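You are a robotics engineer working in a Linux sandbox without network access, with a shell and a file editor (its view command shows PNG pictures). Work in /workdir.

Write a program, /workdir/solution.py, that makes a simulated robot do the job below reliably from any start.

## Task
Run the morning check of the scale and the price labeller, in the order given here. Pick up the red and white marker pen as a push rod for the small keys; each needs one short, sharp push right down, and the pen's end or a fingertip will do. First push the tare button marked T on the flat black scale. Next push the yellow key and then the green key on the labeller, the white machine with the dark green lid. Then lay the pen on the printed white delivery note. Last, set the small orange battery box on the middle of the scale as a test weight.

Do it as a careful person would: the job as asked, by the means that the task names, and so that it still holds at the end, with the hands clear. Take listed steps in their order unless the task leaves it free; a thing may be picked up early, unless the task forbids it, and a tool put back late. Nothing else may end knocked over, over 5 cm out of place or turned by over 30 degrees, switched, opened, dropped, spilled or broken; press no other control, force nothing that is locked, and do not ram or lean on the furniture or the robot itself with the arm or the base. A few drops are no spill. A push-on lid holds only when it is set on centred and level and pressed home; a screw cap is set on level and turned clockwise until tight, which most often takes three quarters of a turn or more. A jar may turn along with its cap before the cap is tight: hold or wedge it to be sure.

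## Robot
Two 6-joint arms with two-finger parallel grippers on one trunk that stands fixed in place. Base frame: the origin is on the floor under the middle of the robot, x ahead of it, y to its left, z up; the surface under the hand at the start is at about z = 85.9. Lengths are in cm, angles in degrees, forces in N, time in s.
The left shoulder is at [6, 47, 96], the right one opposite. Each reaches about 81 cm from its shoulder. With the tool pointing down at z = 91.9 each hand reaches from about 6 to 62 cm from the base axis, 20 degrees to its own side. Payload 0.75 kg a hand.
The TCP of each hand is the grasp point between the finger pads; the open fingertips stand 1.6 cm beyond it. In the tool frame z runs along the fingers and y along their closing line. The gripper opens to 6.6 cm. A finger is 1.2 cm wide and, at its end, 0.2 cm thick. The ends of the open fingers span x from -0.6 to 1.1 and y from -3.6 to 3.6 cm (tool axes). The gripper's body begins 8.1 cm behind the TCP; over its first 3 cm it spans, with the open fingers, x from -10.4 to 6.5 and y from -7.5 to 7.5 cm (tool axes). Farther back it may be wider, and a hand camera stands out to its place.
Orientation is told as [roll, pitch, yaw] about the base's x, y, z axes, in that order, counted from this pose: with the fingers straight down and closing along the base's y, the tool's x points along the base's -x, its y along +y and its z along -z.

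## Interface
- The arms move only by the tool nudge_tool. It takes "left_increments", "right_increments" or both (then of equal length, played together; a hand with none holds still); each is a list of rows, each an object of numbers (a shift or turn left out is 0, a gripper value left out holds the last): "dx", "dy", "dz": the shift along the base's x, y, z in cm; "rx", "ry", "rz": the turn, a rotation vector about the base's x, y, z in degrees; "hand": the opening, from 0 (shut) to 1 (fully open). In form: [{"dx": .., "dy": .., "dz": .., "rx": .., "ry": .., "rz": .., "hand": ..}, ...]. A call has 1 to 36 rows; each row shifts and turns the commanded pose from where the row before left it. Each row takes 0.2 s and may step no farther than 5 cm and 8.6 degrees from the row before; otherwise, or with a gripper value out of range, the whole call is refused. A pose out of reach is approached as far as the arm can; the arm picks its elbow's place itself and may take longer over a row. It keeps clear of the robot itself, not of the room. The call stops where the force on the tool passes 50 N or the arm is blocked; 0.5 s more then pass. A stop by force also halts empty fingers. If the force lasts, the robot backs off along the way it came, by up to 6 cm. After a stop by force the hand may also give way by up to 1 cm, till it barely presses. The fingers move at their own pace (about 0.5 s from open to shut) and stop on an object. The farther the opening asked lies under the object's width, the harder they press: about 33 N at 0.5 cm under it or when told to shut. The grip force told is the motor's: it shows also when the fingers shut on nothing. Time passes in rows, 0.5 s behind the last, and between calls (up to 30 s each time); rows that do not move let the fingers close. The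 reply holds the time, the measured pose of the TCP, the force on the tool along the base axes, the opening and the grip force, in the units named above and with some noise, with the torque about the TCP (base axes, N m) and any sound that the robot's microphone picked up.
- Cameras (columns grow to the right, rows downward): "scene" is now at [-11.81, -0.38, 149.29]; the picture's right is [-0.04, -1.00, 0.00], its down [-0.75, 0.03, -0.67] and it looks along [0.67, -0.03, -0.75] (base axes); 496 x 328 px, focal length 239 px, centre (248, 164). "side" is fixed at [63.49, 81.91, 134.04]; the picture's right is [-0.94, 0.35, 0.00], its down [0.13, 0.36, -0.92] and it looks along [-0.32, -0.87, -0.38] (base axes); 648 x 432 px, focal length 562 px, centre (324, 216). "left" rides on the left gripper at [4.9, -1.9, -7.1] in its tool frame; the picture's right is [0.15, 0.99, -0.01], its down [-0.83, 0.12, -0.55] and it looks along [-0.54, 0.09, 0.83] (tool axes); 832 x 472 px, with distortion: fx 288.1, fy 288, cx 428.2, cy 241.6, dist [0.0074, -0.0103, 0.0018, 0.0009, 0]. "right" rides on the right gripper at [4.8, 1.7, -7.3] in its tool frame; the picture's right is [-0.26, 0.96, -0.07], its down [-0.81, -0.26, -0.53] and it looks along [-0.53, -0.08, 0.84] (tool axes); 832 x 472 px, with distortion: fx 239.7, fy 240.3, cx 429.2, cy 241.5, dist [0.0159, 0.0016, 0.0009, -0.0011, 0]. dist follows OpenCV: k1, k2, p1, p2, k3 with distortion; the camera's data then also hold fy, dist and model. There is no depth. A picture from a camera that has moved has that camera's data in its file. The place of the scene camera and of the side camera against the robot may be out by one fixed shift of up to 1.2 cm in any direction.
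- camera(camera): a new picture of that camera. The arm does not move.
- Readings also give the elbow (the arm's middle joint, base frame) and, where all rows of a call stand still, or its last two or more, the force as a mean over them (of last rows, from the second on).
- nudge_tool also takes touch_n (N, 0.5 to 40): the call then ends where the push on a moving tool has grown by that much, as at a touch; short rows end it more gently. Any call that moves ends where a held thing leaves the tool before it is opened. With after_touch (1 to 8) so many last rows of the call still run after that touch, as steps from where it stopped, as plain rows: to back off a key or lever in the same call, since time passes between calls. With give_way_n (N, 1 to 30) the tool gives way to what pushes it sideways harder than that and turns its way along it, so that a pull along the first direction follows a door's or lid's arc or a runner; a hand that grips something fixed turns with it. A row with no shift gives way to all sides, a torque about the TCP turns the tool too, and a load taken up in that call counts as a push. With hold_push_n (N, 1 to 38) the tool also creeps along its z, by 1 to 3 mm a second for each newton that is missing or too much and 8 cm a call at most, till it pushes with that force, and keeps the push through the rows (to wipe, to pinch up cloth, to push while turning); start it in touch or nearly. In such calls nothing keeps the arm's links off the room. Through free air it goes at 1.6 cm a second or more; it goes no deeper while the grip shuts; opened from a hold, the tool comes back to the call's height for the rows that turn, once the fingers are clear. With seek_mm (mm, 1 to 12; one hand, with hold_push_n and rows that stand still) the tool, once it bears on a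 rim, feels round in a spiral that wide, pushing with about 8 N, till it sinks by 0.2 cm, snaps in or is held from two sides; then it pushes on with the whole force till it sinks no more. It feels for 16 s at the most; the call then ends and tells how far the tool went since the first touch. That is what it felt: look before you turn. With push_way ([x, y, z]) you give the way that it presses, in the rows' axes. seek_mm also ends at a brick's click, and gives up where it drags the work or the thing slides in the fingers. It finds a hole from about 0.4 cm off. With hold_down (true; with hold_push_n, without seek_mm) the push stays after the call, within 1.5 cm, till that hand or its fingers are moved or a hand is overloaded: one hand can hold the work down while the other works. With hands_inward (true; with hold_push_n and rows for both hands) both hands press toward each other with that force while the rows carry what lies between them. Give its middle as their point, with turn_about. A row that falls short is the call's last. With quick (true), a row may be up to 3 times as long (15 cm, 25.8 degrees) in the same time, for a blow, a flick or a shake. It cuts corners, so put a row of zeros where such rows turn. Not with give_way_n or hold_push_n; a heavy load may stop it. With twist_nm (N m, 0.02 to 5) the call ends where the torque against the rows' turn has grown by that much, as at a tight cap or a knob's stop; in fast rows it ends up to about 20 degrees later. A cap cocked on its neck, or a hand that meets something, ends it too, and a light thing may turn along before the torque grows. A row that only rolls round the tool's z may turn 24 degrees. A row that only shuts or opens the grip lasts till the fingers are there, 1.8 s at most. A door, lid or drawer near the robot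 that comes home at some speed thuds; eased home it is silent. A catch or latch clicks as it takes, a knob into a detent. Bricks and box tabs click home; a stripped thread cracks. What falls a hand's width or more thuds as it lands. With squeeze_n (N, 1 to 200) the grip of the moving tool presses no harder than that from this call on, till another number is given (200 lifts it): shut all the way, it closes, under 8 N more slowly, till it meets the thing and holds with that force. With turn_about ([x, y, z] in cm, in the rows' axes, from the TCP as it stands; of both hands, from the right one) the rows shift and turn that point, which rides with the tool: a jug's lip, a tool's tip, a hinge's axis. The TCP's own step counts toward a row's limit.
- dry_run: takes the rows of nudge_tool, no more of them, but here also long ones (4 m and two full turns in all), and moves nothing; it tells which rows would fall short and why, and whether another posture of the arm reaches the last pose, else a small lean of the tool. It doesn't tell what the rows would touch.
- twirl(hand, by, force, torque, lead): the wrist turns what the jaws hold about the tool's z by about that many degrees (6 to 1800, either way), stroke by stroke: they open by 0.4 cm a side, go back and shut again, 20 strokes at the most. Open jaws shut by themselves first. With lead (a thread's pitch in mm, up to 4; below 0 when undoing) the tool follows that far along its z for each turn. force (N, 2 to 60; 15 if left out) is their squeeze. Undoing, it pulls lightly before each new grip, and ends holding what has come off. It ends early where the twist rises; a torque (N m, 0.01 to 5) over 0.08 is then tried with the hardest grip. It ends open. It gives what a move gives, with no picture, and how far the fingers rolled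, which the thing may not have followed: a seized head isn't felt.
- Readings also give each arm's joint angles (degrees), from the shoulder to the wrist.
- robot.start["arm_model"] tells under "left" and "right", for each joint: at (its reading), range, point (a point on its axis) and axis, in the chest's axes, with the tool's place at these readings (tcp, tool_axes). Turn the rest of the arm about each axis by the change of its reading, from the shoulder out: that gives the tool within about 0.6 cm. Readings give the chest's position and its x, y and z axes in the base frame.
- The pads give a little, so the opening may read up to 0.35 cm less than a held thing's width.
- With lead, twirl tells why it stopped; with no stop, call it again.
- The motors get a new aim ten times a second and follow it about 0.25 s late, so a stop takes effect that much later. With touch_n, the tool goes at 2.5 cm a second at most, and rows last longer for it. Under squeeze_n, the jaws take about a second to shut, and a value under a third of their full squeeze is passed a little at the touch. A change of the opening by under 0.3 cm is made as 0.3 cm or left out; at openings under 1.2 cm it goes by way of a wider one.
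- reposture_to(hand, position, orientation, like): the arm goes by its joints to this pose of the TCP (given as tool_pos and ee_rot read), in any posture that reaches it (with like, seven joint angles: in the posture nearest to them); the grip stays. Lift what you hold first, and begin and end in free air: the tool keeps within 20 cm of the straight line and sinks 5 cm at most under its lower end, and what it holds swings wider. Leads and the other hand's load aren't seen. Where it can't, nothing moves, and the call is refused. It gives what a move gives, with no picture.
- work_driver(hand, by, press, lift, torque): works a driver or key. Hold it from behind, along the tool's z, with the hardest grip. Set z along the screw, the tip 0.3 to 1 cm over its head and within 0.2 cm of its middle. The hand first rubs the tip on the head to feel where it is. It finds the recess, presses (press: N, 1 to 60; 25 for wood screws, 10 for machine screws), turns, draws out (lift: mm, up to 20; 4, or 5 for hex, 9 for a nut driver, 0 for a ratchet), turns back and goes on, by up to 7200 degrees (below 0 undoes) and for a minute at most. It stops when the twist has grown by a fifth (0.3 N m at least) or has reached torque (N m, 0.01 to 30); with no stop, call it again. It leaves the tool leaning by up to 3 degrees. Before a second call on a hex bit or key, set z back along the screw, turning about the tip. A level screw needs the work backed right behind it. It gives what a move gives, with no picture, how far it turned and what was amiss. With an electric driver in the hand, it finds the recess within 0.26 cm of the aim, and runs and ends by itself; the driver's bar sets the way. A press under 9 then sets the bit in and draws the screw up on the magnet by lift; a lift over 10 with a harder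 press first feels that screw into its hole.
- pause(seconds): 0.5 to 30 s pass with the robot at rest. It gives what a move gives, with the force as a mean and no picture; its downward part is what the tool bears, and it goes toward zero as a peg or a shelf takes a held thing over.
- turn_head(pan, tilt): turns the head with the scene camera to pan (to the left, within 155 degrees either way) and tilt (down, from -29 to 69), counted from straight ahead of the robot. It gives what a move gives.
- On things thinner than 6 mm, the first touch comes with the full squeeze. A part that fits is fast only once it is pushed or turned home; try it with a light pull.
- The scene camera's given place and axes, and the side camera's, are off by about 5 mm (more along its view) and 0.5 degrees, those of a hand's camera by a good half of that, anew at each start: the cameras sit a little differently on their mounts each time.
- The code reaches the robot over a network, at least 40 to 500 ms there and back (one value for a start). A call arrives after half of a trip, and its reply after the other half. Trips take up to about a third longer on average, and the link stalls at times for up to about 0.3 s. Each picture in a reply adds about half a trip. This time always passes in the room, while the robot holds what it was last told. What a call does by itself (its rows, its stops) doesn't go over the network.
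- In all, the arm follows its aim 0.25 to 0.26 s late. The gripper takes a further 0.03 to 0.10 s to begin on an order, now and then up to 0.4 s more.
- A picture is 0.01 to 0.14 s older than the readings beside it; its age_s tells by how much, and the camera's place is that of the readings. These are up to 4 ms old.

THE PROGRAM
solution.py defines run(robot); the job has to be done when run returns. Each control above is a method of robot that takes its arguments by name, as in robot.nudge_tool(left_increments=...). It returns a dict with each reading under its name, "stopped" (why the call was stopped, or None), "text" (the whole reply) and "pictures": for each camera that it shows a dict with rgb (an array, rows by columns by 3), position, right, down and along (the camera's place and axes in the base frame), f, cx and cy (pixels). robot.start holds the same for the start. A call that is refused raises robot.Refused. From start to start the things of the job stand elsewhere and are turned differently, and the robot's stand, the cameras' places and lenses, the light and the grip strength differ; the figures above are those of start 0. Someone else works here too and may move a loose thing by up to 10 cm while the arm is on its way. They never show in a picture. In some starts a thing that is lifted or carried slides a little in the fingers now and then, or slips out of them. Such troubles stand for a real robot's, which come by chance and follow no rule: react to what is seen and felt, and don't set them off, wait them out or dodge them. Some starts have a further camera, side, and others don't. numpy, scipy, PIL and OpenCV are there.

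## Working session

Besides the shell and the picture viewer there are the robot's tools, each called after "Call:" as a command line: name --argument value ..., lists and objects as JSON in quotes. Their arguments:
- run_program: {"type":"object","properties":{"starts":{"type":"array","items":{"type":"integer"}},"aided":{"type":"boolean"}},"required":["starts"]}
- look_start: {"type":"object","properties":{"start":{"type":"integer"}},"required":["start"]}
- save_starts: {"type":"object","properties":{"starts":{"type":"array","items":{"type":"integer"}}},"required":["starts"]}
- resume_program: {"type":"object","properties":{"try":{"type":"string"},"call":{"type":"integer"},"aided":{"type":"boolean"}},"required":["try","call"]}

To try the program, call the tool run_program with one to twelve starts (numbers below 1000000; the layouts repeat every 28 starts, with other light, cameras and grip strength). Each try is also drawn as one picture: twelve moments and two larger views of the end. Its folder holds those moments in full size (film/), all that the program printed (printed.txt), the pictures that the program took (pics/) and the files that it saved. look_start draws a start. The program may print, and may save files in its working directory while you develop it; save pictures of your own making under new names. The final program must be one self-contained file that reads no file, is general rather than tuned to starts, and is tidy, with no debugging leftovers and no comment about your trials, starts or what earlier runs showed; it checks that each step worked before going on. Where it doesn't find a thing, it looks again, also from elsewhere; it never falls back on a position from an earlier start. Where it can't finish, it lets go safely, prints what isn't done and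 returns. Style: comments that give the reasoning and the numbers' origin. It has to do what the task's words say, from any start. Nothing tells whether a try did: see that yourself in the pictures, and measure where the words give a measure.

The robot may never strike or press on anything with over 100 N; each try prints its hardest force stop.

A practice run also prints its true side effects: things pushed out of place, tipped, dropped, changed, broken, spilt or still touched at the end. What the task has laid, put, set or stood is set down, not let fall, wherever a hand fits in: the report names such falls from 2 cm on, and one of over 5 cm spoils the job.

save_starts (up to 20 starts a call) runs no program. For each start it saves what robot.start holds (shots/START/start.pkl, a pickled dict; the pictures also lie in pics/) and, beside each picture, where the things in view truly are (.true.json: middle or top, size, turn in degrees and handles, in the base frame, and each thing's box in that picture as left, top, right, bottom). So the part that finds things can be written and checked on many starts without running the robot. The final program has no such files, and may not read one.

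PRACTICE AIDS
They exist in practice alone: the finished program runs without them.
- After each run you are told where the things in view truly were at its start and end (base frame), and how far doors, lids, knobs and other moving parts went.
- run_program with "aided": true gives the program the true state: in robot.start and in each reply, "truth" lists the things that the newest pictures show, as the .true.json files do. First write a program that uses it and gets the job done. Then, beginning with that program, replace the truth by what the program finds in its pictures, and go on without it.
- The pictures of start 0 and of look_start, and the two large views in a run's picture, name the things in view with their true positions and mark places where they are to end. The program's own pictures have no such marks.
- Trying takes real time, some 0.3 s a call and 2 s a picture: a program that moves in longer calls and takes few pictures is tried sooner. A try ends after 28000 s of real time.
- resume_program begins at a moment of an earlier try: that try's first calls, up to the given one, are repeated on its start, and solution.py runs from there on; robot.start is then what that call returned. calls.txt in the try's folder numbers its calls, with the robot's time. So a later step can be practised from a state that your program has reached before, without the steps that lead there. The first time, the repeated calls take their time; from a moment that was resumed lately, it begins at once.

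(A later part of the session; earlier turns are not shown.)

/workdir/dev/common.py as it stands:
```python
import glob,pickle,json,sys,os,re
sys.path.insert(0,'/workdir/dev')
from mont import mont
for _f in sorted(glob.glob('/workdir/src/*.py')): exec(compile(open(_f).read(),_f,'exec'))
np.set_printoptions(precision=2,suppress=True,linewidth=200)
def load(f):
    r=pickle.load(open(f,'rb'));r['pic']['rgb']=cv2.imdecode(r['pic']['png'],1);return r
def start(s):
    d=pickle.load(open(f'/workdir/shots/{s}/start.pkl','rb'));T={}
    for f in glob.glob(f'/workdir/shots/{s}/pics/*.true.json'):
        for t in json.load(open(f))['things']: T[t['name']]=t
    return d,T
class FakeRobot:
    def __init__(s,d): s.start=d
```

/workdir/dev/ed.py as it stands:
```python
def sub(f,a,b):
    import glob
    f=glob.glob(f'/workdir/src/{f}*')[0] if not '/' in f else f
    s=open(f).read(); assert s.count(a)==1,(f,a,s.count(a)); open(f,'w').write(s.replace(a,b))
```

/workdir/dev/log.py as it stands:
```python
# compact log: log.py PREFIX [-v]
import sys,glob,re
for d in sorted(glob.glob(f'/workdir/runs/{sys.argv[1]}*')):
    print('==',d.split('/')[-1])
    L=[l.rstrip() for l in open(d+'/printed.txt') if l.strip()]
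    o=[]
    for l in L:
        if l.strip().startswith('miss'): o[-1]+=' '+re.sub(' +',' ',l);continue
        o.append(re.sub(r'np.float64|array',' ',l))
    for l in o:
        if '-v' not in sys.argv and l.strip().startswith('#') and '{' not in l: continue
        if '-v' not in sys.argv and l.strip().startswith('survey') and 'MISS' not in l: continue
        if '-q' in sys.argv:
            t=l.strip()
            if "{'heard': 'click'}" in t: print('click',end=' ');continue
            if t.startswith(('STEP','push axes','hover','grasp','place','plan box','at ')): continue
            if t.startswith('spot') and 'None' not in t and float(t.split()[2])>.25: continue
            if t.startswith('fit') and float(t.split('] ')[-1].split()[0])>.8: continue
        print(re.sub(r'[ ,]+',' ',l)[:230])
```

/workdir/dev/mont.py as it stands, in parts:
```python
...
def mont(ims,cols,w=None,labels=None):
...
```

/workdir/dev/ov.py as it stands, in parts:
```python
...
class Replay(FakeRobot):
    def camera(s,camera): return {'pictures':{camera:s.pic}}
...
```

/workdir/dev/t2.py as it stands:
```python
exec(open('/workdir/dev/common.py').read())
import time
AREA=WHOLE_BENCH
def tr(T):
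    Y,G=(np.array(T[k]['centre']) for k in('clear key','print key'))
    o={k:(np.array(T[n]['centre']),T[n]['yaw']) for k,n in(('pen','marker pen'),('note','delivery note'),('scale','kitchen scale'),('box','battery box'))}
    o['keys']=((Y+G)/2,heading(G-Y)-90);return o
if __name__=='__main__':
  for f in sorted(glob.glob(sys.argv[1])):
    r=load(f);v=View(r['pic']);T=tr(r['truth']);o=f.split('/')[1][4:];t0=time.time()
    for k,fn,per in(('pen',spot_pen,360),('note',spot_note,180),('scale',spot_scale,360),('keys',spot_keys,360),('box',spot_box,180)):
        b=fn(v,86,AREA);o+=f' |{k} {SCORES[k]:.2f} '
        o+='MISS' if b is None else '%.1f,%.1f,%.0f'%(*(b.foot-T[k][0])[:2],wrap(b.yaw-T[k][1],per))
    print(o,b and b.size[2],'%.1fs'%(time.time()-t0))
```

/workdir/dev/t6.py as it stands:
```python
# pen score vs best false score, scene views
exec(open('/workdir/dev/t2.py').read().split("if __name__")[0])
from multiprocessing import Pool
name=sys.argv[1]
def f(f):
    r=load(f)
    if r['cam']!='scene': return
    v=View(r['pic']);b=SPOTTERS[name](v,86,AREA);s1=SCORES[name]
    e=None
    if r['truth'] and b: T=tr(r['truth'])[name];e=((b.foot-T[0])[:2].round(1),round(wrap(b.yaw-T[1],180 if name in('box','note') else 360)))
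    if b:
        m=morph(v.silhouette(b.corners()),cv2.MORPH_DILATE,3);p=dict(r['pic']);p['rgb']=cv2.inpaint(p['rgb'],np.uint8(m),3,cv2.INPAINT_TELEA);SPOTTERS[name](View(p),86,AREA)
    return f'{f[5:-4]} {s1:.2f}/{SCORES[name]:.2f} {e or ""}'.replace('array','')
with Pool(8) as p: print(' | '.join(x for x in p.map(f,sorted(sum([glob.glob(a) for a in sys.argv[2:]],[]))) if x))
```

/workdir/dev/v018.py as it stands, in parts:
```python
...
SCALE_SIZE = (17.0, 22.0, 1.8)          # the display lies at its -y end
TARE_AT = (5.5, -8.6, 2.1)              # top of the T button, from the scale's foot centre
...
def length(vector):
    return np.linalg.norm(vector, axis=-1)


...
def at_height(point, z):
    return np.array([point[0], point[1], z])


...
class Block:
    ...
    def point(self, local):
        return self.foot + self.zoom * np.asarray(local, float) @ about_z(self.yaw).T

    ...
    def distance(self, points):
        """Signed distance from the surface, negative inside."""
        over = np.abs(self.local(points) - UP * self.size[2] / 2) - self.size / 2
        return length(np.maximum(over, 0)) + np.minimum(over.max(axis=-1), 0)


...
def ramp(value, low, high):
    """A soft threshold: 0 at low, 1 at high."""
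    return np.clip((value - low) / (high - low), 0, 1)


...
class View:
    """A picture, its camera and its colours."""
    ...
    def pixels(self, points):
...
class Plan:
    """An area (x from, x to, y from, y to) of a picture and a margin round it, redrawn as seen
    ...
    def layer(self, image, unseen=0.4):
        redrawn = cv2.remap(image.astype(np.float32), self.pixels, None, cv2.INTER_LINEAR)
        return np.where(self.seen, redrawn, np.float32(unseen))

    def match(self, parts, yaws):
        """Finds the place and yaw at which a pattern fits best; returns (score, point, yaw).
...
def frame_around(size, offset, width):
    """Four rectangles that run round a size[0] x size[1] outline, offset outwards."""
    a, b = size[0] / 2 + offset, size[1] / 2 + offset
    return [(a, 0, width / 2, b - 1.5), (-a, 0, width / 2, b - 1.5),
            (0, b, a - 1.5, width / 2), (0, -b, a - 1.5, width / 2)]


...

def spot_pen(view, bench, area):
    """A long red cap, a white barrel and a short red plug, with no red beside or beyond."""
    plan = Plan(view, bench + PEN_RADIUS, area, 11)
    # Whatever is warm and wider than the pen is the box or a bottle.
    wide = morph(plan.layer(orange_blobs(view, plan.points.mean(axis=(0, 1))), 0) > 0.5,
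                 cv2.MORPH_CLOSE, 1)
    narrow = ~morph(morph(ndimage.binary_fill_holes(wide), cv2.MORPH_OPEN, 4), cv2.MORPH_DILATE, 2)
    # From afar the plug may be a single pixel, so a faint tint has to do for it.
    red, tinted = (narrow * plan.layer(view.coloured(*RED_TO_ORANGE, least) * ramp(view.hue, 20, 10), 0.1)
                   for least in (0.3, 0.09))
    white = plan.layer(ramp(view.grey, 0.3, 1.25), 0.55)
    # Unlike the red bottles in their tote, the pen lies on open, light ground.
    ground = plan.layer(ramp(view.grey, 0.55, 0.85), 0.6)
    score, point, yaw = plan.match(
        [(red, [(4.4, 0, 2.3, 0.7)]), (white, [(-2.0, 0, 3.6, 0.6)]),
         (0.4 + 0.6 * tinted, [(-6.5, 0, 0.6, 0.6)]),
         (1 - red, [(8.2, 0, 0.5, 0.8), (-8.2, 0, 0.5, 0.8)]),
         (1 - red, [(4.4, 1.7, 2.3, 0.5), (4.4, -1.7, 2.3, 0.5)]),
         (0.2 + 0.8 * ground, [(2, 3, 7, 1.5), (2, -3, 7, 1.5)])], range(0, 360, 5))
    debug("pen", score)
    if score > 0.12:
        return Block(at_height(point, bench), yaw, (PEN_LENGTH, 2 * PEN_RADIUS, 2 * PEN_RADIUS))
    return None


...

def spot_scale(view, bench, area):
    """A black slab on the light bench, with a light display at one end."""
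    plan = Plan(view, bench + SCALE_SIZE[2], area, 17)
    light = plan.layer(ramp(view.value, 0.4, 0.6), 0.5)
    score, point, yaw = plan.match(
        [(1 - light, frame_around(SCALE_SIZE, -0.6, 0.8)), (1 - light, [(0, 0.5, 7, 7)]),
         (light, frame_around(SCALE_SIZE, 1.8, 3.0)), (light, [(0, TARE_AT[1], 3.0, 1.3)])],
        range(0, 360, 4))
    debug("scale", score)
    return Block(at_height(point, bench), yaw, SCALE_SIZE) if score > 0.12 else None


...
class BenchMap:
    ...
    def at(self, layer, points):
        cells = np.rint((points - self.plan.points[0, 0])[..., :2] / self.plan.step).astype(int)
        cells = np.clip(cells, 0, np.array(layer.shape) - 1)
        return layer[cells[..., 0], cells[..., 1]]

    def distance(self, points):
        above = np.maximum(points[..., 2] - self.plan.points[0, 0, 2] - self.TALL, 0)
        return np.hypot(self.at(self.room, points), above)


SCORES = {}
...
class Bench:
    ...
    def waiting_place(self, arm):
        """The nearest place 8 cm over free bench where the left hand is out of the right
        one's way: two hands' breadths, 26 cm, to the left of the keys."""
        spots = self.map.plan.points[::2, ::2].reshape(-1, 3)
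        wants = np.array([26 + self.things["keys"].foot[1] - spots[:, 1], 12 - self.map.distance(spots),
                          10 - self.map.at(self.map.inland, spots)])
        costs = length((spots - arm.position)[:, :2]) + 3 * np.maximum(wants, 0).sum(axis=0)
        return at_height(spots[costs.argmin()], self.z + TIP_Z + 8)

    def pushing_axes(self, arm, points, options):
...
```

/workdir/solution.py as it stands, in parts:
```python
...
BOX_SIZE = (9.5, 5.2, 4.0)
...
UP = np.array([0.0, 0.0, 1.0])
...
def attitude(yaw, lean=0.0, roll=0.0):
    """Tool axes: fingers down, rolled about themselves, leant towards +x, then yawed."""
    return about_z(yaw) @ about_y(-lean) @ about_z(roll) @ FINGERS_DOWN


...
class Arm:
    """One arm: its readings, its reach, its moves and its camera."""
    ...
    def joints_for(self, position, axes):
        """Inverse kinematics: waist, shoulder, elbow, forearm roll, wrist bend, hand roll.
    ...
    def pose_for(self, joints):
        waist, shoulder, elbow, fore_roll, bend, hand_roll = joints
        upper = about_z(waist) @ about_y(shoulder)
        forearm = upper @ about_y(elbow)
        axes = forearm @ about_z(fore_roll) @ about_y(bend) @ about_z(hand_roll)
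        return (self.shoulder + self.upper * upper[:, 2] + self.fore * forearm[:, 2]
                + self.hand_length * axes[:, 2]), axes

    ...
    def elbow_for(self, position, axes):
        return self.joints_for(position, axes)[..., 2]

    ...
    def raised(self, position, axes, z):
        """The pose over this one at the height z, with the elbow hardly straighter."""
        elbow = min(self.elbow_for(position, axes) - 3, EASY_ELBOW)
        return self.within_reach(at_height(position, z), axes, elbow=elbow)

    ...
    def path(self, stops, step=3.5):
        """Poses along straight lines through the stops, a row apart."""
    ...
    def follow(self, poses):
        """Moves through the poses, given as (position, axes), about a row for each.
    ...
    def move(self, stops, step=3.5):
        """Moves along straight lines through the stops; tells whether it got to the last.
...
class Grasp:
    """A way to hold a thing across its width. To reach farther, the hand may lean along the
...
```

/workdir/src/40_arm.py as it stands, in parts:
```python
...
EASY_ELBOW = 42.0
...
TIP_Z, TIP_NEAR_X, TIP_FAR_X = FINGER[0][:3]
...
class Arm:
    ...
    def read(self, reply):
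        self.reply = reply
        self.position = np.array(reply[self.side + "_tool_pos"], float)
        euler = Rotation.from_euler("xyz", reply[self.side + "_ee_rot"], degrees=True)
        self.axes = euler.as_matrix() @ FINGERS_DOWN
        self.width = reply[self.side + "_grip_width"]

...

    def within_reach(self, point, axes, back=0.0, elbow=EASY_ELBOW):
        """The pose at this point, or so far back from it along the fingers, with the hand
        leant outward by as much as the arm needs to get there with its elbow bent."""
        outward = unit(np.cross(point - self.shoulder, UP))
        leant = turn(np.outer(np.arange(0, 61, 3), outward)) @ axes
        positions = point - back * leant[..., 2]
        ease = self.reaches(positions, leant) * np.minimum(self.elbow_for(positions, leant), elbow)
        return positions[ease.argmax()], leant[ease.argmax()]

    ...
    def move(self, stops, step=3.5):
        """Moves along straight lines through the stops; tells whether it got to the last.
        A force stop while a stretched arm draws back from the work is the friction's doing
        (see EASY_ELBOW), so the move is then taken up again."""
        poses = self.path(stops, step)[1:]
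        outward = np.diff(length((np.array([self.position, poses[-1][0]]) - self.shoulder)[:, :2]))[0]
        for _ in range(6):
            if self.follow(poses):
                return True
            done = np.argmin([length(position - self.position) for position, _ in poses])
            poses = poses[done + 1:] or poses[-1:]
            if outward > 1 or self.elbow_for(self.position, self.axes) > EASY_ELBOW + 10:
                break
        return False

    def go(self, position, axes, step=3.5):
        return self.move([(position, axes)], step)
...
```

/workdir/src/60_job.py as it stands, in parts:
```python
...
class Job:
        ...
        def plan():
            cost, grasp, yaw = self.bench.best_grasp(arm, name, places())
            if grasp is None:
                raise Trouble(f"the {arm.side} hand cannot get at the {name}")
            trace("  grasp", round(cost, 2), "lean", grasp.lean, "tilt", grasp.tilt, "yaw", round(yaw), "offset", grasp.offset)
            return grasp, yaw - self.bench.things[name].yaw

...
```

```bash
cd /workdir && cat > dev/exp4.py <<'E'

def stairs(self, poses, per, gain, rest):
    steps=[]
    for (p0,a0),(p1,a1) in zip(poses,poses[1:]):
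        e0,e1=self.elbow_for(p0,a0),self.elbow_for(p1,a1)
        if e0<48 and e1-e0>1.5:
            n=int((e1-e0)/per)+1
            for k in range(n):
                q0,q1=p0+(p1-p0)*k/n,p0+(p1-p0)*(k+1)/n
                if self.elbow_for(q0,a1)<48:
                    steps+=[(q0+UP*gain*(e1-e0)/n,a1)]*rest+[(q1,a1)]*(rest-1)
                steps+=[(q1,a1)]
        else: steps.append((p1,a1))
    return steps
def run(robot):
    robot.start['pictures']=robot.camera(camera='right')['pictures']
    Arm.calibrate=lambda *a:None
    arm=Arm(robot,'right')
    arm.load=Grasp('box',np.array(BOX_SIZE),55,0,0,6.6)
    arm.lag=np.array([0,-2.5,0,0,0,0])
    p,a=arm.position.copy(),arm.axes.copy()
    for per,gain,rest in ((6,.55,2),(6,.55,1),(4,.6,1),(9,.55,1),(6,.4,2)):
        print(per,gain,rest,arm.elbow_for(arm.position,arm.axes))
        end=(np.array([45.45,-18.7,94.3]),attitude(0.,55.))
        ok=arm.follow(stairs(arm,arm.path([arm.raised(arm.position,arm.axes,93.3),end],2.5),per,gain,rest))
        if not ok: arm.move([end],2.5)
        print(arm.move([(p+[.7,1,2.5],a)],2.5))
E
cat src/*.py dev/exp4.py dev/debug.py > solution.py
```

```text
(no output)
```

Call:
resume_program --try "019_start123" --call 84

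```text
start 123: the program ran to its end; ended at 247 s after 18 calls; force stops 7, the hardest at 50 N; side effects: battery box is still touched; picture: runs/022_start123/film.png
truly, at the start (base frame, cm): marker pen middle [43.6, 25.9, 86.9], turned -60.0 degrees; kitchen scale tare button middle [51.6, -29.1, 87.9], slid to -0.0 (shut 0.0, open 0.2); clear key middle [64.4, -21.0, 96.1], slid to -0.0 (shut 0.0, open 0.2); print key middle [65.0, -15.5, 96.1], slid to -0.0 (shut 0.0, open 0.2); delivery note middle [60.0, 20.3, 86.0], turned -103.0 degrees; battery box middle [57.8, 2.2, 88.0], turned -159.0 degrees; kitchen scale pan top [45.7, -18.9, 87.8], turned 2.0 degrees; kitchen scale middle [45.8, -20.7, 86.9], turned 2.0 degrees; price labeller middle [68.9, -25.0, 96.7], turned -96.0 degrees; right bench drawer middle [42.6, -38.4, 74.0], slid to 0.0 (shut 0.0, open 33.0)
truly, at the end (base frame, cm): marker pen middle [61.0, 21.0, 86.8], turned -59.0 degrees; clear key middle [64.4, -21.0, 96.1], slid to -0.0 (shut 0.0, open 0.2); print key middle [65.0, -15.5, 96.1], slid to -0.0 (shut 0.0, open 0.2); delivery note middle [60.7, 20.6, 86.0], turned -103.0 degrees; battery box middle [58.2, 3.3, 91.5]; kitchen scale pan top [45.7, -18.9, 87.8], turned 2.0 degrees; boxed bulb middle [78.0, 10.4, 91.7], turned -79.0 degrees; labeller roll lid middle [73.3, -19.4, 96.5], turned to -0.0 degrees (shut 0.0, open 105.0); kitchen scale middle [45.8, -20.7, 86.9], turned 2.0 degrees; price labeller middle [68.9, -25.0, 96.7], turned -96.0 degrees; left bench drawer middle [50.3, 37.2, 74.0], slid to 0.0 (shut 0.0, open 33.0); fabric softener pouch middle [96.4, 22.1, 104.1], turned -102.0 degrees; bathroom cleaner cap middle [78.2, 43.3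, 89.4], turned 163.0 degrees
truly, parts that move: kitchen scale tare button slides from 0 (shut) to 2 (open) mm: -0 at the start, -0 to -0 on the way, -0 at the end; clear key slides from 0 (shut) to 2 (open) mm: -0 at the start, -0 to -0 on the way, -0 at the end; print key slides from 0 (shut) to 2 (open) mm: -0 at the start, -0 to -0 on the way, -0 at the end; right bench drawer slides from 0 (shut) to 330 (open) mm: 0 at the start, 0 to 0 on the way, 0 at the end; labeller roll lid turns from 0 (shut) to 105 (open) degrees: -0 at the start, -0 to -0 on the way, -0 at the end; left bench drawer slides from 0 (shut) to 330 (open) mm: 0 at the start, 0 to 0 on the way, 0 at the end
```

```bash
cd /workdir && python dev/log.py 022 -v | cut -c1-190
```

```text
== 022_start123
 #1 pic v001 right
6 0.55 2 36.702766225556175
 #2 t190.8 R 34 [45.45 -18.37 97.25] [1.2 -56.8 -0.8] F [12.6 13.3 -6.5] w 4.45 5.2 miss [0. 0.33 2.95]
 #3 t195.5 R 20 [58.04 3.68 92.33] [-1.2 -52.9 23.1] F [-18.6 -22.9 -1.5] w 4.45 5.0 move miss [-0.04 -0.24 -1.26]
True
6 0.55 1 27.36863009851845
 #4 t198.1 R 36 [57.75 3.13 91.46] [-3.2 -50.8 22.5] F [-17.8 -23.9 -3.7] w 4.45 4.9 {'stopped': 'stopped in row 10 (right hand): the force on the tool passed its limit at 50 N (the readings
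 #5 t199.5 R 20 [57.21 2.33 89.31] [-4.1 -49.3 22.6] F [-20.9 -27.8 -0.7] w 4.45 5.1 move {'stopped': 'stopped in row 4 (right hand): the force on the tool passed its limit at 50 N (the read
 #6 t203.8 R 18 [45.51 -18.34 94.85] [0.0 -55.6 0.0] F [11.4 13.3 -8.8] w 4.45 4.5 move miss [0.06 0.36 0.55]
 #7 t208.5 R 20 [58.07 3.78 92.49] [-1.3 -52.4 23.2] F [-22.6 -28.8 -3.7] w 4.45 4.8 move miss [-0.01 -0.14 -1.1 ]
True
4 0.6 1 25.427059646314795
 #8 t211.1 R 36 [57.98 3.27 92.13] [-2.1 -51.3 21.5] F [-4.6 -6.3 -0.8] w 4.45 4.6 {'stopped': 'stopped in row 10 (right hand): the force on the tool passed its limit at 50 N (the readings a
 #9 t212.5 R 20 [57.4 2.3 89.28] [-3.5 -49.4 21.9] F [-21.8 -27.0 -2.5] w 4.45 4.8 move {'stopped': 'stopped in row 4 (right hand): the force on the tool passed its limit at 50 N (the readin
 #10 t216.8 R 18 [45.63 -18.35 94.95] [-0.3 -55.4 0.7] F [11.1 14.1 -6.8] w 4.42 4.4 move miss [0.18 0.35 0.65]
 #11 t221.5 R 20 [57.88 3.7 92.2] [-0.6 -52.6 21.9] F [-18.5 -23.2 -1.4] w 4.42 4.6 move miss [-0.2 -0.22 -1.39]
True
9 0.55 1 27.175851321006572
 #12 t224.4 R 36 [57.68 3.31 92.01] [-3.4 -50.0 22.3] F [-20.1 -24.6 -3.5] w 4.42 4.3 {'stopped': 'stopped in row 11 (right hand): the force on the tool passed its limit at 50 N (the reading
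 #13 t225.7 R 21 [57.09 2.47 89.15] [-4.5 -48.1 22.6] F [-21.4 -27.8 -2.4] w 4.42 4.4 move {'stopped': 'stopped in row 4 (right hand): the force on the tool passed its limit at 50 N (the rea
 #14 t230.2 R 19 [45.5 -18.61 94.89] [-0.5 -55.3 0.3] F [11.3 14.1 -8.0] w 4.42 3.9 move miss [0.05 0.09 0.59]
 #15 t234.9 R 20 [58.07 3.9 92.45] [-0.2 -53.0 22.2] F [-22.4 -29.3 -2.9] w 4.42 4.1 move miss [-0.01 -0.02 -1.14]
True
6 0.4 2 26.25143749252146
 #16 t237.4 R 36 [57.81 3.42 90.86] [-2.6 -50.6 22.1] F [-18.1 -23.2 -4.6] w 4.42 4.5 {'stopped': 'stopped in row 10 (right hand): the force on the tool passed its limit at 50 N (the reading
 #17 t242.2 R 20 [45.37 -18.58 95.45] [0.1 -55.9 0.1] F [11.8 13.7 -8.3] w 4.42 4.6 move miss [-0.08 0.12 1.15]
 #18 t246.8 R 20 [58.09 3.87 92.34] [-0.6 -52.8 22.3] F [-22.8 -28.2 -3.3] w 4.42 4.0 move miss [ 0.01 -0.05 -1.25]
True
```

```bash
cd /workdir && cat > dev/exp4.py <<'E'

def fold(self, per, back, rest):
    joints, poses = self.joints_for(self.position, self.axes), []
    while joints[2] < 46:
        for change in ((0,-per/2-back,0,0,0,0),(0,back,per,0,0,0)):
            joints = joints + change
            position, axes = self.pose_for(joints)
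            poses += [(position + self.hand_length*(self.axes-axes)[:,2], self.axes)]*rest
    return self.follow(poses)
def run(robot):
    robot.start['pictures']=robot.camera(camera='right')['pictures']
    Arm.calibrate=lambda *a:None
    arm=Arm(robot,'right')
    arm.load=Grasp('box',np.array(BOX_SIZE),55,0,0,6.6)
    arm.lag=np.array([0,-2.5,0,0,0,0])
    p,a=arm.position.copy(),arm.axes.copy()
    for per,back,rest in ((6,.4,2),(6,.4,2),(6,.4,1),(4,.4,2),(6,.8,2),(6,.8,3)):
        print(per,back,rest,arm.elbow_for(arm.position,arm.axes))
        end=(np.array([45.45,-18.7,94.3]),attitude(0.,55.))
        ok=fold(arm,per,back,rest)
        arm.move([end],2.5)
        print(arm.move([(p+[.7,1,2.5],a)],2.5))
E
cat src/*.py dev/exp4.py dev/debug.py > solution.py
```

```text
(no output)
```

Call:
resume_program --try "019_start123" --call 84

```text
start 123: the program ran to its end; ended at 254 s after 24 calls; force stops 11, the hardest at 50 N; side effects: battery box is still touched; picture: runs/023_start123/film.png
truly, at the start (base frame, cm): marker pen middle [43.6, 25.9, 86.9], turned -60.0 degrees; kitchen scale tare button middle [51.6, -29.1, 87.9], slid to -0.0 (shut 0.0, open 0.2); clear key middle [64.4, -21.0, 96.1], slid to -0.0 (shut 0.0, open 0.2); print key middle [65.0, -15.5, 96.1], slid to -0.0 (shut 0.0, open 0.2); delivery note middle [60.0, 20.3, 86.0], turned -103.0 degrees; battery box middle [57.8, 2.2, 88.0], turned -159.0 degrees; kitchen scale pan top [45.7, -18.9, 87.8], turned 2.0 degrees; kitchen scale middle [45.8, -20.7, 86.9], turned 2.0 degrees; price labeller middle [68.9, -25.0, 96.7], turned -96.0 degrees; right bench drawer middle [42.6, -38.4, 74.0], slid to 0.0 (shut 0.0, open 33.0)
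truly, at the end (base frame, cm): marker pen middle [61.0, 21.0, 86.8], turned -59.0 degrees; clear key middle [64.4, -21.0, 96.1], slid to -0.0 (shut 0.0, open 0.2); print key middle [65.0, -15.5, 96.1], slid to -0.0 (shut 0.0, open 0.2); delivery note middle [60.7, 20.6, 86.0], turned -103.0 degrees; battery box middle [58.3, 3.2, 91.4]; kitchen scale pan top [45.7, -18.9, 87.8], turned 2.0 degrees; boxed bulb middle [78.0, 10.4, 91.7], turned -79.0 degrees; labeller roll lid middle [73.3, -19.4, 96.5], turned to -0.0 degrees (shut 0.0, open 105.0); kitchen scale middle [45.8, -20.7, 86.9], turned 2.0 degrees; price labeller middle [68.9, -25.0, 96.7], turned -96.0 degrees; left bench drawer middle [50.3, 37.2, 74.0], slid to 0.0 (shut 0.0, open 33.0); fabric softener pouch middle [96.4, 22.1, 104.1], turned -102.0 degrees; bathroom cleaner cap middle [78.2, 43.3, 89.4], turned 163.0 degrees
truly, parts that move: kitchen scale tare button slides from 0 (shut) to 2 (open) mm: -0 at the start, -0 to -0 on the way, -0 at the end; clear key slides from 0 (shut) to 2 (open) mm: -0 at the start, -0 to -0 on the way, -0 at the end; print key slides from 0 (shut) to 2 (open) mm: -0 at the start, -0 to -0 on the way, -0 at the end; right bench drawer slides from 0 (shut) to 330 (open) mm: 0 at the start, 0 to 0 on the way, 0 at the end; labeller roll lid turns from 0 (shut) to 105 (open) degrees: -0 at the start, -0 to -0 on the way, -0 at the end; left bench drawer slides from 0 (shut) to 330 (open) mm: 0 at the start, 0 to 0 on the way, 0 at the end
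```

```bash
cd /workdir && python dev/log.py 023 -v | cut -c1-190
```

```text
== 023_start123
 #1 pic v001 right
6 0.4 2 36.702766225556175
 #2 t184.8 R 13 [56.89 2.27 90.15] [-3.7 -50.5 24.9] F [-16.0 -21.2 -3.0] w 4.45 5.5 fold {'stopped': 'stopped in row 4 (right hand): the force on the tool passed its limit at 50 N (the read
 #3 t188.4 R 15 [45.59 -18.24 95.43] [0.4 -55.7 0.2] F [10.8 13.5 -6.8] w 4.45 4.7 move miss [0.14 0.46 1.13]
 #4 t193.1 R 20 [57.94 3.69 92.47] [-1.3 -53.1 22.7] F [-21.9 -28.2 -2.4] w 4.45 4.6 move miss [-0.14 -0.23 -1.12]
True
6 0.4 2 27.451232823143556
 #5 t194.8 R 27 [57.71 3.05 92.1] [-3.6 -50.4 24.3] F [-18.5 -24.1 -3.5] w 4.45 5.1 fold {'stopped': 'stopped in row 5 (right hand): the force on the tool passed its limit at 50 N (the readi
 #6 t196.2 R 20 [57.04 2.14 89.39] [-4.8 -48.5 24.4] F [-19.9 -26.5 -2.1] w 4.45 4.1 move {'stopped': 'stopped in row 4 (right hand): the force on the tool passed its limit at 50 N (the read
 #7 t200.5 R 18 [45.49 -18.47 94.83] [-0.7 -55.3 0.9] F [11.6 12.1 -8.2] w 4.42 4.4 move miss [0.04 0.23 0.53]
 #8 t205.2 R 20 [58.05 3.8 92.25] [-0.4 -52.7 22.3] F [-21.4 -28.2 -2.0] w 4.45 4.7 move miss [-0.03 -0.12 -1.34]
True
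6 0.4 1 26.505847764797796
 #9 t206.8 R 19 [57.86 3.26 91.91] [-2.1 -50.5 23.3] F [-19.2 -25.0 -4.4] w 4.42 3.9 fold {'stopped': 'stopped in row 5 (right hand): the force on the tool passed its limit at 50 N (the read
 #10 t208.2 R 20 [57.18 2.42 89.04] [-3.6 -48.3 23.7] F [-21.0 -27.5 -2.2] w 4.42 4.5 move {'stopped': 'stopped in row 4 (right hand): the force on the tool passed its limit at 50 N (the rea
 #11 t212.7 R 19 [45.45 -18.53 94.78] [-0.4 -55.5 0.4] F [12.2 12.0 -7.8] w 4.42 4.7 move miss [0. 0.17 0.48]
 #12 t217.4 R 20 [58.2 3.85 92.49] [-0.7 -52.7 22.5] F [-23.3 -29.4 -3.5] w 4.42 4.5 move miss [ 0.12 -0.07 -1.1 ]
True
4 0.4 2 24.888357083103635
 #13 t219.1 R 36 [57.93 3.34 91.46] [-2.5 -50.8 23.6] F [-18.7 -23.7 -4.6] w 4.42 3.6 fold {'stopped': 'stopped in row 5 (right hand): the force on the tool passed its limit at 50 N (the rea
 #14 t220.6 R 20 [57.29 2.4 89.19] [-3.6 -48.8 23.7] F [-21.6 -26.0 -2.7] w 4.42 4.1 move {'stopped': 'stopped in row 4 (right hand): the force on the tool passed its limit at 50 N (the read
 #15 t224.9 R 18 [45.51 -18.3 95.04] [0.1 -55.6 0.3] F [11.4 12.7 -7.5] w 4.42 4.5 move miss [0.06 0.4 0.74]
 #16 t229.6 R 20 [58.07 3.68 92.27] [-1.0 -52.9 22.7] F [-22.7 -28.6 -3.3] w 4.42 3.9 move miss [-0.01 -0.24 -1.32]
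True
6 0.8 2 27.12052976187695
 #17 t231.2 R 27 [57.92 3.04 92.35] [-3.2 -50.3 24.2] F [-20.4 -25.1 -4.8] w 4.42 4.5 fold {'stopped': 'stopped in row 5 (right hand): the force on the tool passed its limit at 50 N (the rea
 #18 t232.7 R 20 [57.22 2.14 89.03] [-4.6 -47.9 24.5] F [-10.4 -13.2 -1.5] w 4.42 4.1 move {'stopped': 'stopped in row 4 (right hand): the force on the tool passed its limit at 50 N (the rea
 #19 t237.0 R 18 [45.69 -18.56 95.06] [-0.2 -55.6 0.1] F [12.5 12.9 -7.5] w 4.42 4.1 move miss [0.24 0.14 0.76]
 #20 t241.7 R 20 [58.02 3.87 92.5] [-0.4 -52.6 22.1] F [-18.6 -24.4 -3.1] w 4.42 4.4 move miss [-0.06 -0.05 -1.09]
True
6 0.8 3 25.504921739917627
 #21 t243.5 R 35 [57.7 3.29 92.47] [-3.2 -50.0 24.4] F [-18.5 -23.9 -4.9] w 4.42 3.9 fold {'stopped': 'stopped in row 6 (right hand): the force on the tool passed its limit at 50 N (the read
 #22 t244.9 R 20 [57.07 2.49 89.24] [-4.7 -47.6 24.9] F [-5.9 -6.1 -0.6] w 4.42 4.3 move {'stopped': 'stopped in row 4 (right hand): the force on the tool passed its limit at 50 N (the readi
 #23 t249.4 R 19 [45.59 -18.54 95.08] [0.0 -55.3 0.0] F [12.0 12.9 -7.6] w 4.42 4.5 move miss [0.14 0.16 0.78]
 #24 t254.1 R 20 [58.12 3.75 92.26] [-1.0 -52.8 22.9] F [-21.4 -27.7 -2.6] w 4.42 4.3 move miss [ 0.04 -0.17 -1.33]
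True
```

```bash
cd /workdir && grep -h "fit scale\|fit keys" runs/01[89]*/printed.txt | awk '{n=$2; sub(/.*\] [0-9.]+ \[/,"["); printf "%s%s ", substr(n,1,1), $0}' | fold -w 200; echo; cat > dev/t7.py <<'E'
# scale yaw margin in scene views
exec(open('/workdir/dev/t2.py').read().split("if __name__")[0])
from multiprocessing import Pool
_m=Plan.match
def f(f):
    r=load(f)
    if r['cam']!='scene': return
    v=View(r['pic']);o=[]
    for c in (0,90,180,270):
        Plan.match=lambda s,p,y:_m(s,p,range(c-44,c+45,4))
        spot_scale(v,86,AREA);o.append(SCORES['scale'])
    return '%s %.2f/%.2f'%(f.split('start')[1][:-9],o[0],max(o[1:]))
with Pool(2) as p: print(' | '.join(x for x in p.map(f,sorted(sum([glob.glob(a) for a in sys.argv[1:]],[]))) if x))
E
python dev/t7.py 'runs/007*/v001.pkl' 'runs/01[89]*/v001.pkl'
```

```text
s[39, 31] s[23, 41] k[39, 32] k[37, 46] k[42, 35] k[42, 36] s[23, 29] s[22, 37] k[42, 34] k[38, 31] k[39, 34] k[42, 30] s[26, 31] s[25, 43] k[43, 35] k[42, 36] k[33, 42] k[40, 46] s[43, 29] s[28, 39] 
k[37, 31] k[33, 42] k[37, 27] k[40, 36] s[40, 27] s[29, 35] k[41, 36] k[40, 35] k[40, 38] k[42, 40] s[17] s[17] s[16] s[17] s[17] s[33, 34] s[22, 37] k[37, 33] k[35, 47] k[39, 36] k[41, 38] s[41, 31] 
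s[20, 41] k[46, 40] k[44, 37] k[46, 39] k[47, 40] s[28, 29] s[25, 37] k[33, 46] k[42, 39] k[45, 41] k[45, 41] s[34, 0] s[36, 0] s[32, 0] s[25, 0] s[38, 32] s[29, 39] k[38, 32] k[36, 43] k[41, 34] k[42
, 36] s[31, 31] s[31, 40] k[43, 37] k[41, 36] k[44, 35] k[39, 41] s[34, 33] s[22, 44] k[40, 35] k[40, 36] k[41, 34] k[43, 33] s[36, 30] s[26, 37] k[36, 29] k[35, 41] k[40, 32] k[41, 33] s[46, 31] s[21
, 37] k[39, 33] k[38, 32] k[39, 33] k[46, 36] s[37, 31] s[23, 38] k[38, 32] k[36, 43] k[42, 31] k[38, 37] s[40, 28] s[27, 37] k[37, 31] k[36, 44] k[44, 31] k[47, 40] 
1 0.84/0.55 | 11 0.78/0.53 | 14 0.80/0.54 | 15 0.85/0.57 | 19 0.74/0.53 | 22 0.76/0.55 | 24 0.74/0.54 | 26 0.83/0.53 | 3 0.73/0.51 | 6 0.81/0.56 | 7 0.80/0.57 | 9 0.80/0.54 | 1 0.83/0.55 | 13 0.84/0.57 | 22 0.77/0.55 | 7 0.82/0.57 | 114 0.54/0.48 | 115 0.83/0.56 | 116 0.85/0.56 | 117 0.83/0.57 | 118 0.78/0.55 | 120 0.82/0.56 | 121 0.78/0.54 | 122 0.83/0.56 | 123 0.74/0.52 | 124 0.86/0.58 | 126 0.76/0.53 | 127 0.80/0.54
```

```bash
cd /workdir && python - <<'E'
exec(open('/workdir/dev/t2.py').read().split("if __name__")[0])
ims=[];N=[]
for f in ['runs/019_start114/v001.pkl','runs/019_start123/v001.pkl','runs/019_start123/v017.pkl','runs/019_start124/v001.pkl','runs/019_start115/v001.pkl','runs/019_start126/v001.pkl']:
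    r=load(f);v=View(r['pic']);c=v.pixels(tr(r['truth'])['scale'][0])
    ims.append(cv2.resize(cv2.getRectSubPix(r['pic']['rgb'][:,:,::-1].copy(),(105,70),tuple(c)),None,fx=4,fy=4,interpolation=cv2.INTER_CUBIC));N.append(f[9:])
cv2.imwrite('dev/m1.png',mont(ims,3,420,N))
E
```

```text
Traceback (most recent call last):
  File "<stdin>", line 4, in <module>
  File "<string>", line 6, in tr
KeyError: 'yaw'
```

View /workdir/dev/m1.png

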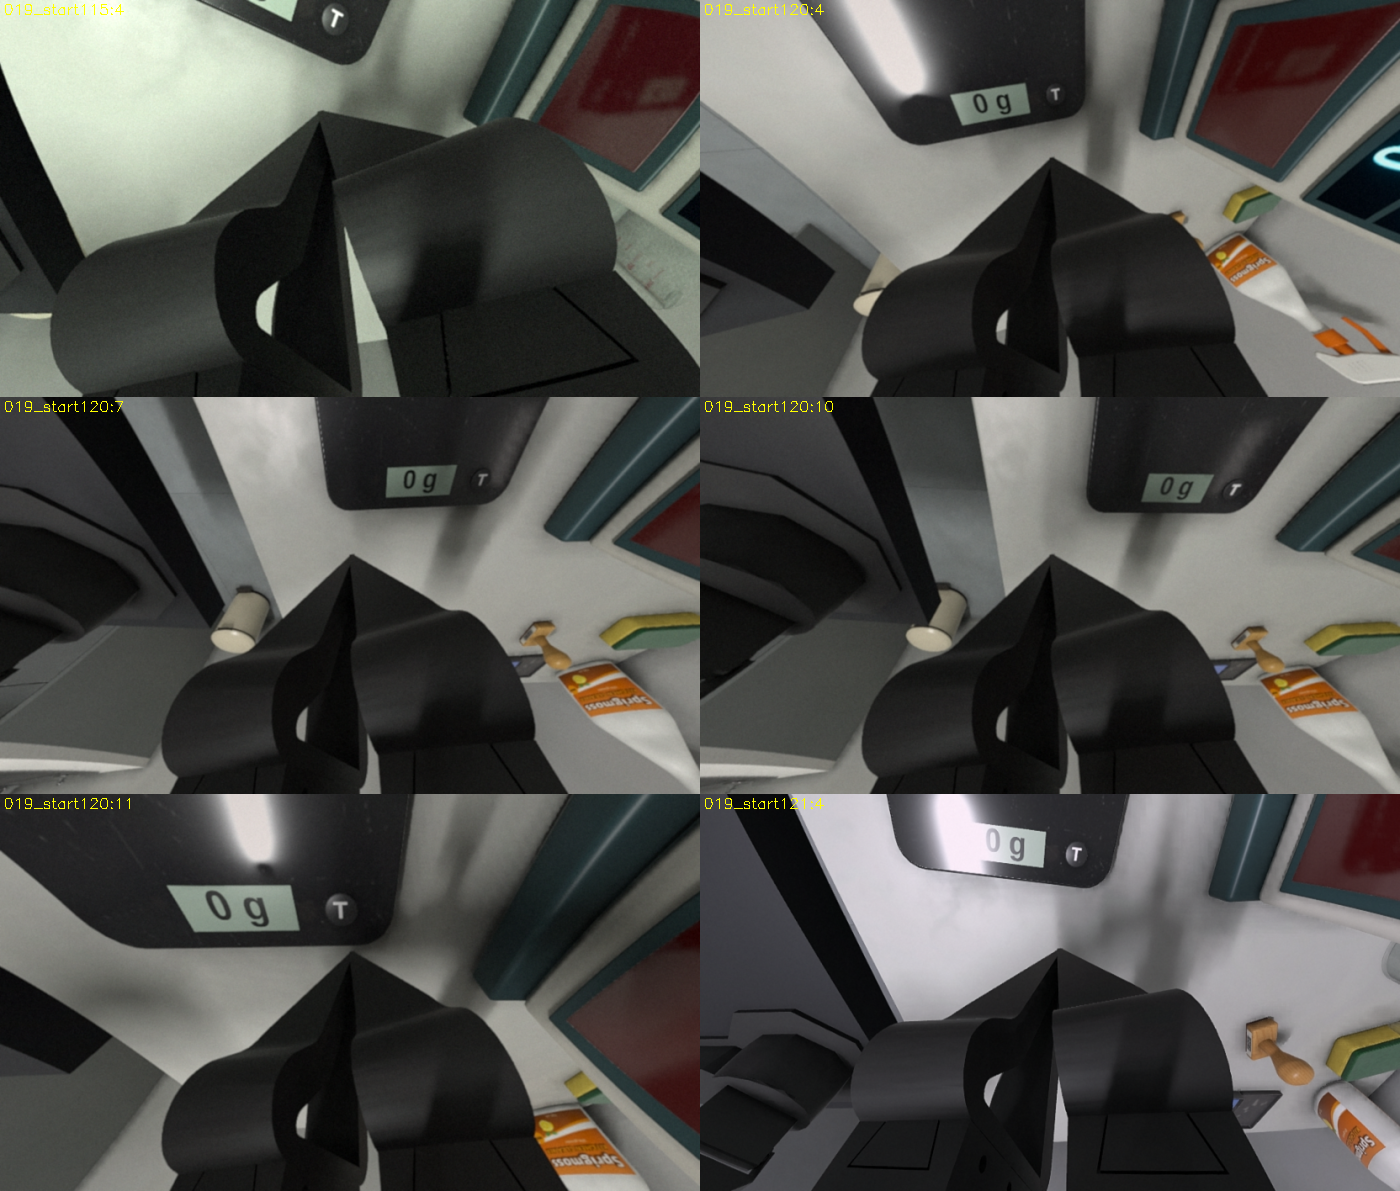

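```bash
cd /workdir && sed -i "s/T\[n\]\['yaw'\]/T[n].get('yaw',0)/" dev/t2.py && python - <<'E'
exec(open('/workdir/dev/t2.py').read().split("if __name__")[0])
ims=[];N=[]
for f in ['runs/019_start114/v001.pkl','runs/019_start123/v001.pkl','runs/019_start123/v017.pkl','runs/019_start124/v001.pkl','runs/019_start115/v001.pkl','runs/019_start126/v001.pkl']:
    r=load(f);v=View(r['pic']);c=v.pixels(tr(r['truth'])['scale'][0])
    ims.append(cv2.resize(cv2.getRectSubPix(r['pic']['rgb'][:,:,::-1].copy(),(105,70),tuple(c)),None,fx=3,fy=3,interpolation=cv2.INTER_CUBIC));N.append(f[9:])
    b=spot_scale(v,86,AREA)
    for p in [(0,-8.6,1.8),(2,-8.6,1.8),(-2.5,-8.6,1.8),(0,3,1.8),(0,9,1.8)]:
        q=v.pixels(b.point(p)).round().astype(int);print(v.rgb[q[1],q[0]],end=' ')
    print()
cv2.imwrite('dev/m1.png',mont(ims,3,315,N))
E
```

```text
[1.06 1.15 1.09] [1.15 1.25 1.18] [1.13 1.21 1.15] [0.35 0.35 0.36] [0.71 0.71 0.73] 
[1.02 1.07 1.02] [1.02 1.09 1.04] [1.09 1.15 1.1 ] [0.34 0.34 0.35] [1.09 1.02 1.02] 
[0.67 0.75 0.71] [0.59 0.67 0.63] [0.95 1.   0.96] [1.38 0.91 0.65] [0.98 0.7  0.67] 
[0.92 1.   0.95] [0.72 0.81 0.76] [0.94 0.99 0.97] [0.36 0.36 0.37] [1.16 1.13 1.17] 
[0.99 1.06 1.03] [1.03 1.11 1.07] [1.13 1.2  1.17] [0.32 0.32 0.35] [1.03 1.02 1.06] 
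[1.01 1.1  1.04] [0.94 1.04 0.98] [1.07 1.15 1.11] [0.34 0.34 0.35] [1.05 1.04 1.09] 
```

View /workdir/dev/m1.png

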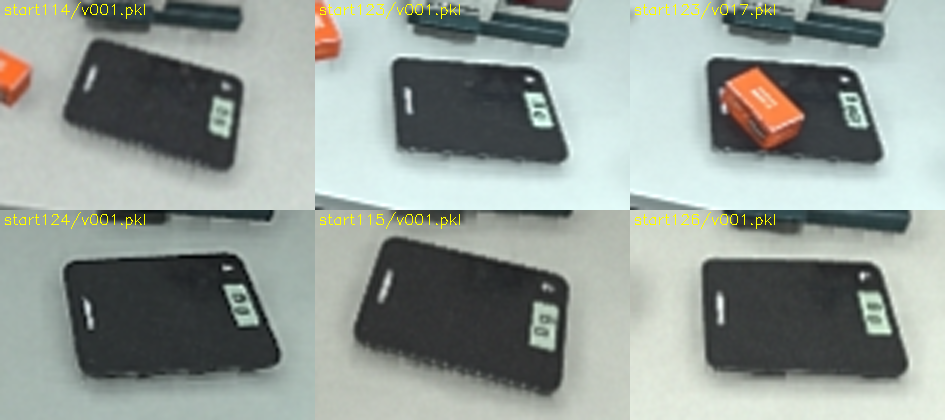

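```bash
cd /workdir && python - <<'E'
exec(open('dev/ed.py').read())
# --- spotters
sub('30','''def spot_scale(view, bench, area):''','''def spot_scale(view, bench, area, yaws=range(0, 360, 4)):''')
sub('30','''    score, point, yaw = plan.match(
        [(1 - light, frame_around(SCALE_SIZE, -0.6, 0.8)), (1 - light, [(0, 0.5, 7, 7)]),
         (light, frame_around(SCALE_SIZE, 1.8, 3.0)), (light, [(0, TARE_AT[1], 3.0, 1.3)])],
        range(0, 360, 4))
''','''    # The maker's name at the other end is light too, but its thin letters blur to grey.
    bright = plan.layer(ramp(view.grey, 0.55, 0.9), 0.3)
    score, point, yaw = plan.match(
        [(1 - light, frame_around(SCALE_SIZE, -0.6, 0.8)), (1 - bright, [(0, 0.5, 7, 7)]),
         (light, frame_around(SCALE_SIZE, 1.8, 3.0)), (bright, [(0, TARE_AT[1], 3.0, 1.3)])], yaws)
''')
sub('30','def spot_pen(view, bench, area):','def spot_pen(view, bench, area, yaws=range(0, 360, 5)):')
sub('30','(2, -3, 7, 1.5)])], range(0, 360, 5))','(2, -3, 7, 1.5)])], yaws)')
# --- arm
sub('40','''    def within_reach(self, point, axes, back=0.0, elbow=EASY_ELBOW):
        """The pose at this point, or so far back from it along the fingers, with the hand
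        leant outward by as much as the arm needs to get there with its elbow bent."""''',
'''    def within_reach(self, point, axes, offset=(0, 0, 0), elbow=EASY_ELBOW):
        """The pose that has this point at the given offset in its tool frame, with the hand
        leant outward by as much as the arm needs to get there with its elbow bent."""''')
sub('40','positions = point - back * leant[..., 2]','positions = point - leant @ offset')
sub('40','''        poses = self.path(stops, step)[1:]
        outward = np.diff(length((np.array([self.position, poses[-1][0]]) - self.shoulder)[:, :2]))[0]
        for _ in range(6):
            if self.follow(poses):
                return True
            done = np.argmin([length(position - self.position) for position, _ in poses])
            poses = poses[done + 1:] or poses[-1:]
            if outward > 1 or self.elbow_for(self.position, self.axes) > EASY_ELBOW + 10:
                break
        return False
''','''        poses = self.path(stops, step)
        for _ in range(7):
            if self.follow(poses[1:]):
                return True
            # After a stop the arm sags by up to 3 cm, which has to be made up for first.
            lifted = self.raised(self.position, self.axes, max(self.position[2], stops[0][0][2]) + 1.5)
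            poses = self.path([lifted, lifted, *(stops[1:] or stops)], step)
            elbows = [self.elbow_for(*pose) for pose in poses]
            if "force" not in self.reply["stopped"] or elbows[0] > min(EASY_ELBOW + 10, max(elbows) - 2):
                break
        return False
''')
# --- plan
sub('50','''        """The nearest place 8 cm over free bench where the left hand is out of the right
        one's way: two hands' breadths, 26 cm, to the left of the keys."""
        spots = self.map.plan.points[::2, ::2].reshape(-1, 3)
        wants = np.array([26 + self.things["keys"].foot[1] - spots[:, 1], 12 - self.map.distance(spots),
                          10 - self.map.at(self.map.inland, spots)])
        costs = length((spots - arm.position)[:, :2]) + 3 * np.maximum(wants, 0).sum(axis=0)
        return at_height(spots[costs.argmin()], self.z + TIP_Z + 8)
''','''        """The nearest place over free bench where the left hand is out of the right one's
        way: two hands' breadths, 26 cm, to the left of the keys."""
        spots = self.map.plan.points[::2, ::2].reshape(-1, 3)
        wants = np.array([26 + self.things["keys"].foot[1] - spots[:, 1], 12 - self.map.distance(spots),
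                          10 - self.things["box"].distance(spots), 10 - self.map.at(self.map.inland, spots)])
        costs = length((spots - arm.position)[:, :2]) + 3 * np.maximum(wants, 0).sum(axis=0)
        return at_height(spots[costs.argmin()], arm.position[2])
''')
E
python dev/t7.py 'runs/007*/v001.pkl' 'runs/01[89]*/v001.pkl' 'runs/019_start12[0-3]/v01[4-9].pkl'
```

```text
1 0.74/0.56 | 11 0.63/0.55 | 14 0.64/0.55 | 15 0.68/0.56 | 19 0.58/0.53 | 22 0.55/0.56 | 24 0.55/0.56 | 26 0.74/0.55 | 3 0.57/0.54 | 6 0.62/0.56 | 7 0.65/0.56 | 9 0.70/0.55 | 1 0.75/0.56 | 13 0.72/0.57 | 22 0.58/0.56 | 7 0.66/0.57 | 114 0.48/0.51 | 115 0.70/0.56 | 116 0.67/0.56 | 117 0.71/0.57 | 118 0.58/0.56 | 120 0.66/0.56 | 120 0.66/0.56 | 120 0.65/0.56 | 121 0.70/0.54 | 122 0.64/0.55 | 123 0.58/0.55 | 123 0.58/0.55 | 123 0.50/0.53 | 123 0.50/0.53 | 124 0.72/0.57 | 126 0.61/0.55 | 127 0.63/0.56
```

```bash
cd /workdir && python - <<'E'
exec(open('dev/ed.py').read())
sub('30','''(bright, [(0, TARE_AT[1], 3.0, 1.3)])], yaws)''','''(bright, [(0, TARE_AT[1], 3.0, 1.3)]),
         (1 - bright, [(-6, TARE_AT[1], 1.5, 1.3), (6, TARE_AT[1], 1.5, 1.3)])], yaws)''')
E
python dev/t7.py 'runs/007*/v001.pkl' 'runs/01[89]*/v001.pkl' 'runs/019_start12[0-3]/v01[4-9].pkl'; python dev/t6.py scale 'runs/019*/v001.pkl'
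```

```text
1 0.70/0.26 | 11 0.61/0.30 | 14 0.61/0.29 | 15 0.67/0.31 | 19 0.56/0.20 | 22 0.53/0.27 | 24 0.53/0.28 | 26 0.70/0.30 | 3 0.54/0.24 | 6 0.59/0.19 | 7 0.61/0.24 | 9 0.66/0.27 | 1 0.71/0.26 | 13 0.70/0.29 | 22 0.56/0.27 | 7 0.62/0.24 | 114 0.45/0.24 | 115 0.68/0.25 | 116 0.63/0.31 | 117 0.68/0.21 | 118 0.56/0.19 | 120 0.63/0.30 | 120 0.63/0.30 | 120 0.63/0.30 | 121 0.66/0.26 | 122 0.63/0.30 | 123 0.56/0.30 | 123 0.56/0.30 | 123 0.48/0.28 | 123 0.48/0.28 | 124 0.69/0.25 | 126 0.59/0.29 | 127 0.61/0.30
019_start114/v001 0.45/0.19 (([-0.7,  0.9]), 3) | 019_start115/v001 0.68/0.21 (([0.3, 1.1]), 2) | 019_start116/v001 0.63/0.19 (([ 0.7, -0.6]), -1) | 019_start117/v001 0.68/0.17 (([ 1.3, -1.6]), 2) | 019_start118/v001 0.56/0.19 (([-1.2,  1.1]), 2) | 019_start120/v001 0.63/0.19 (([-0.6,  0.8]), 0) | 019_start121/v001 0.66/0.22 (([1.4, 1.1]), 0) | 019_start122/v001 0.63/0.16 (([ 1.1, -0.1]), -1) | 019_start123/v001 0.56/0.17 (([-1.2, -0.1]), 2) | 019_start124/v001 0.69/0.18 (([-0., -1.]), 0) | 019_start126/v001 0.59/0.17 (([-1.3, -1.1]), 2) | 019_start127/v001 0.61/0.19 (([ 0.1, -0. ]), 1)
```

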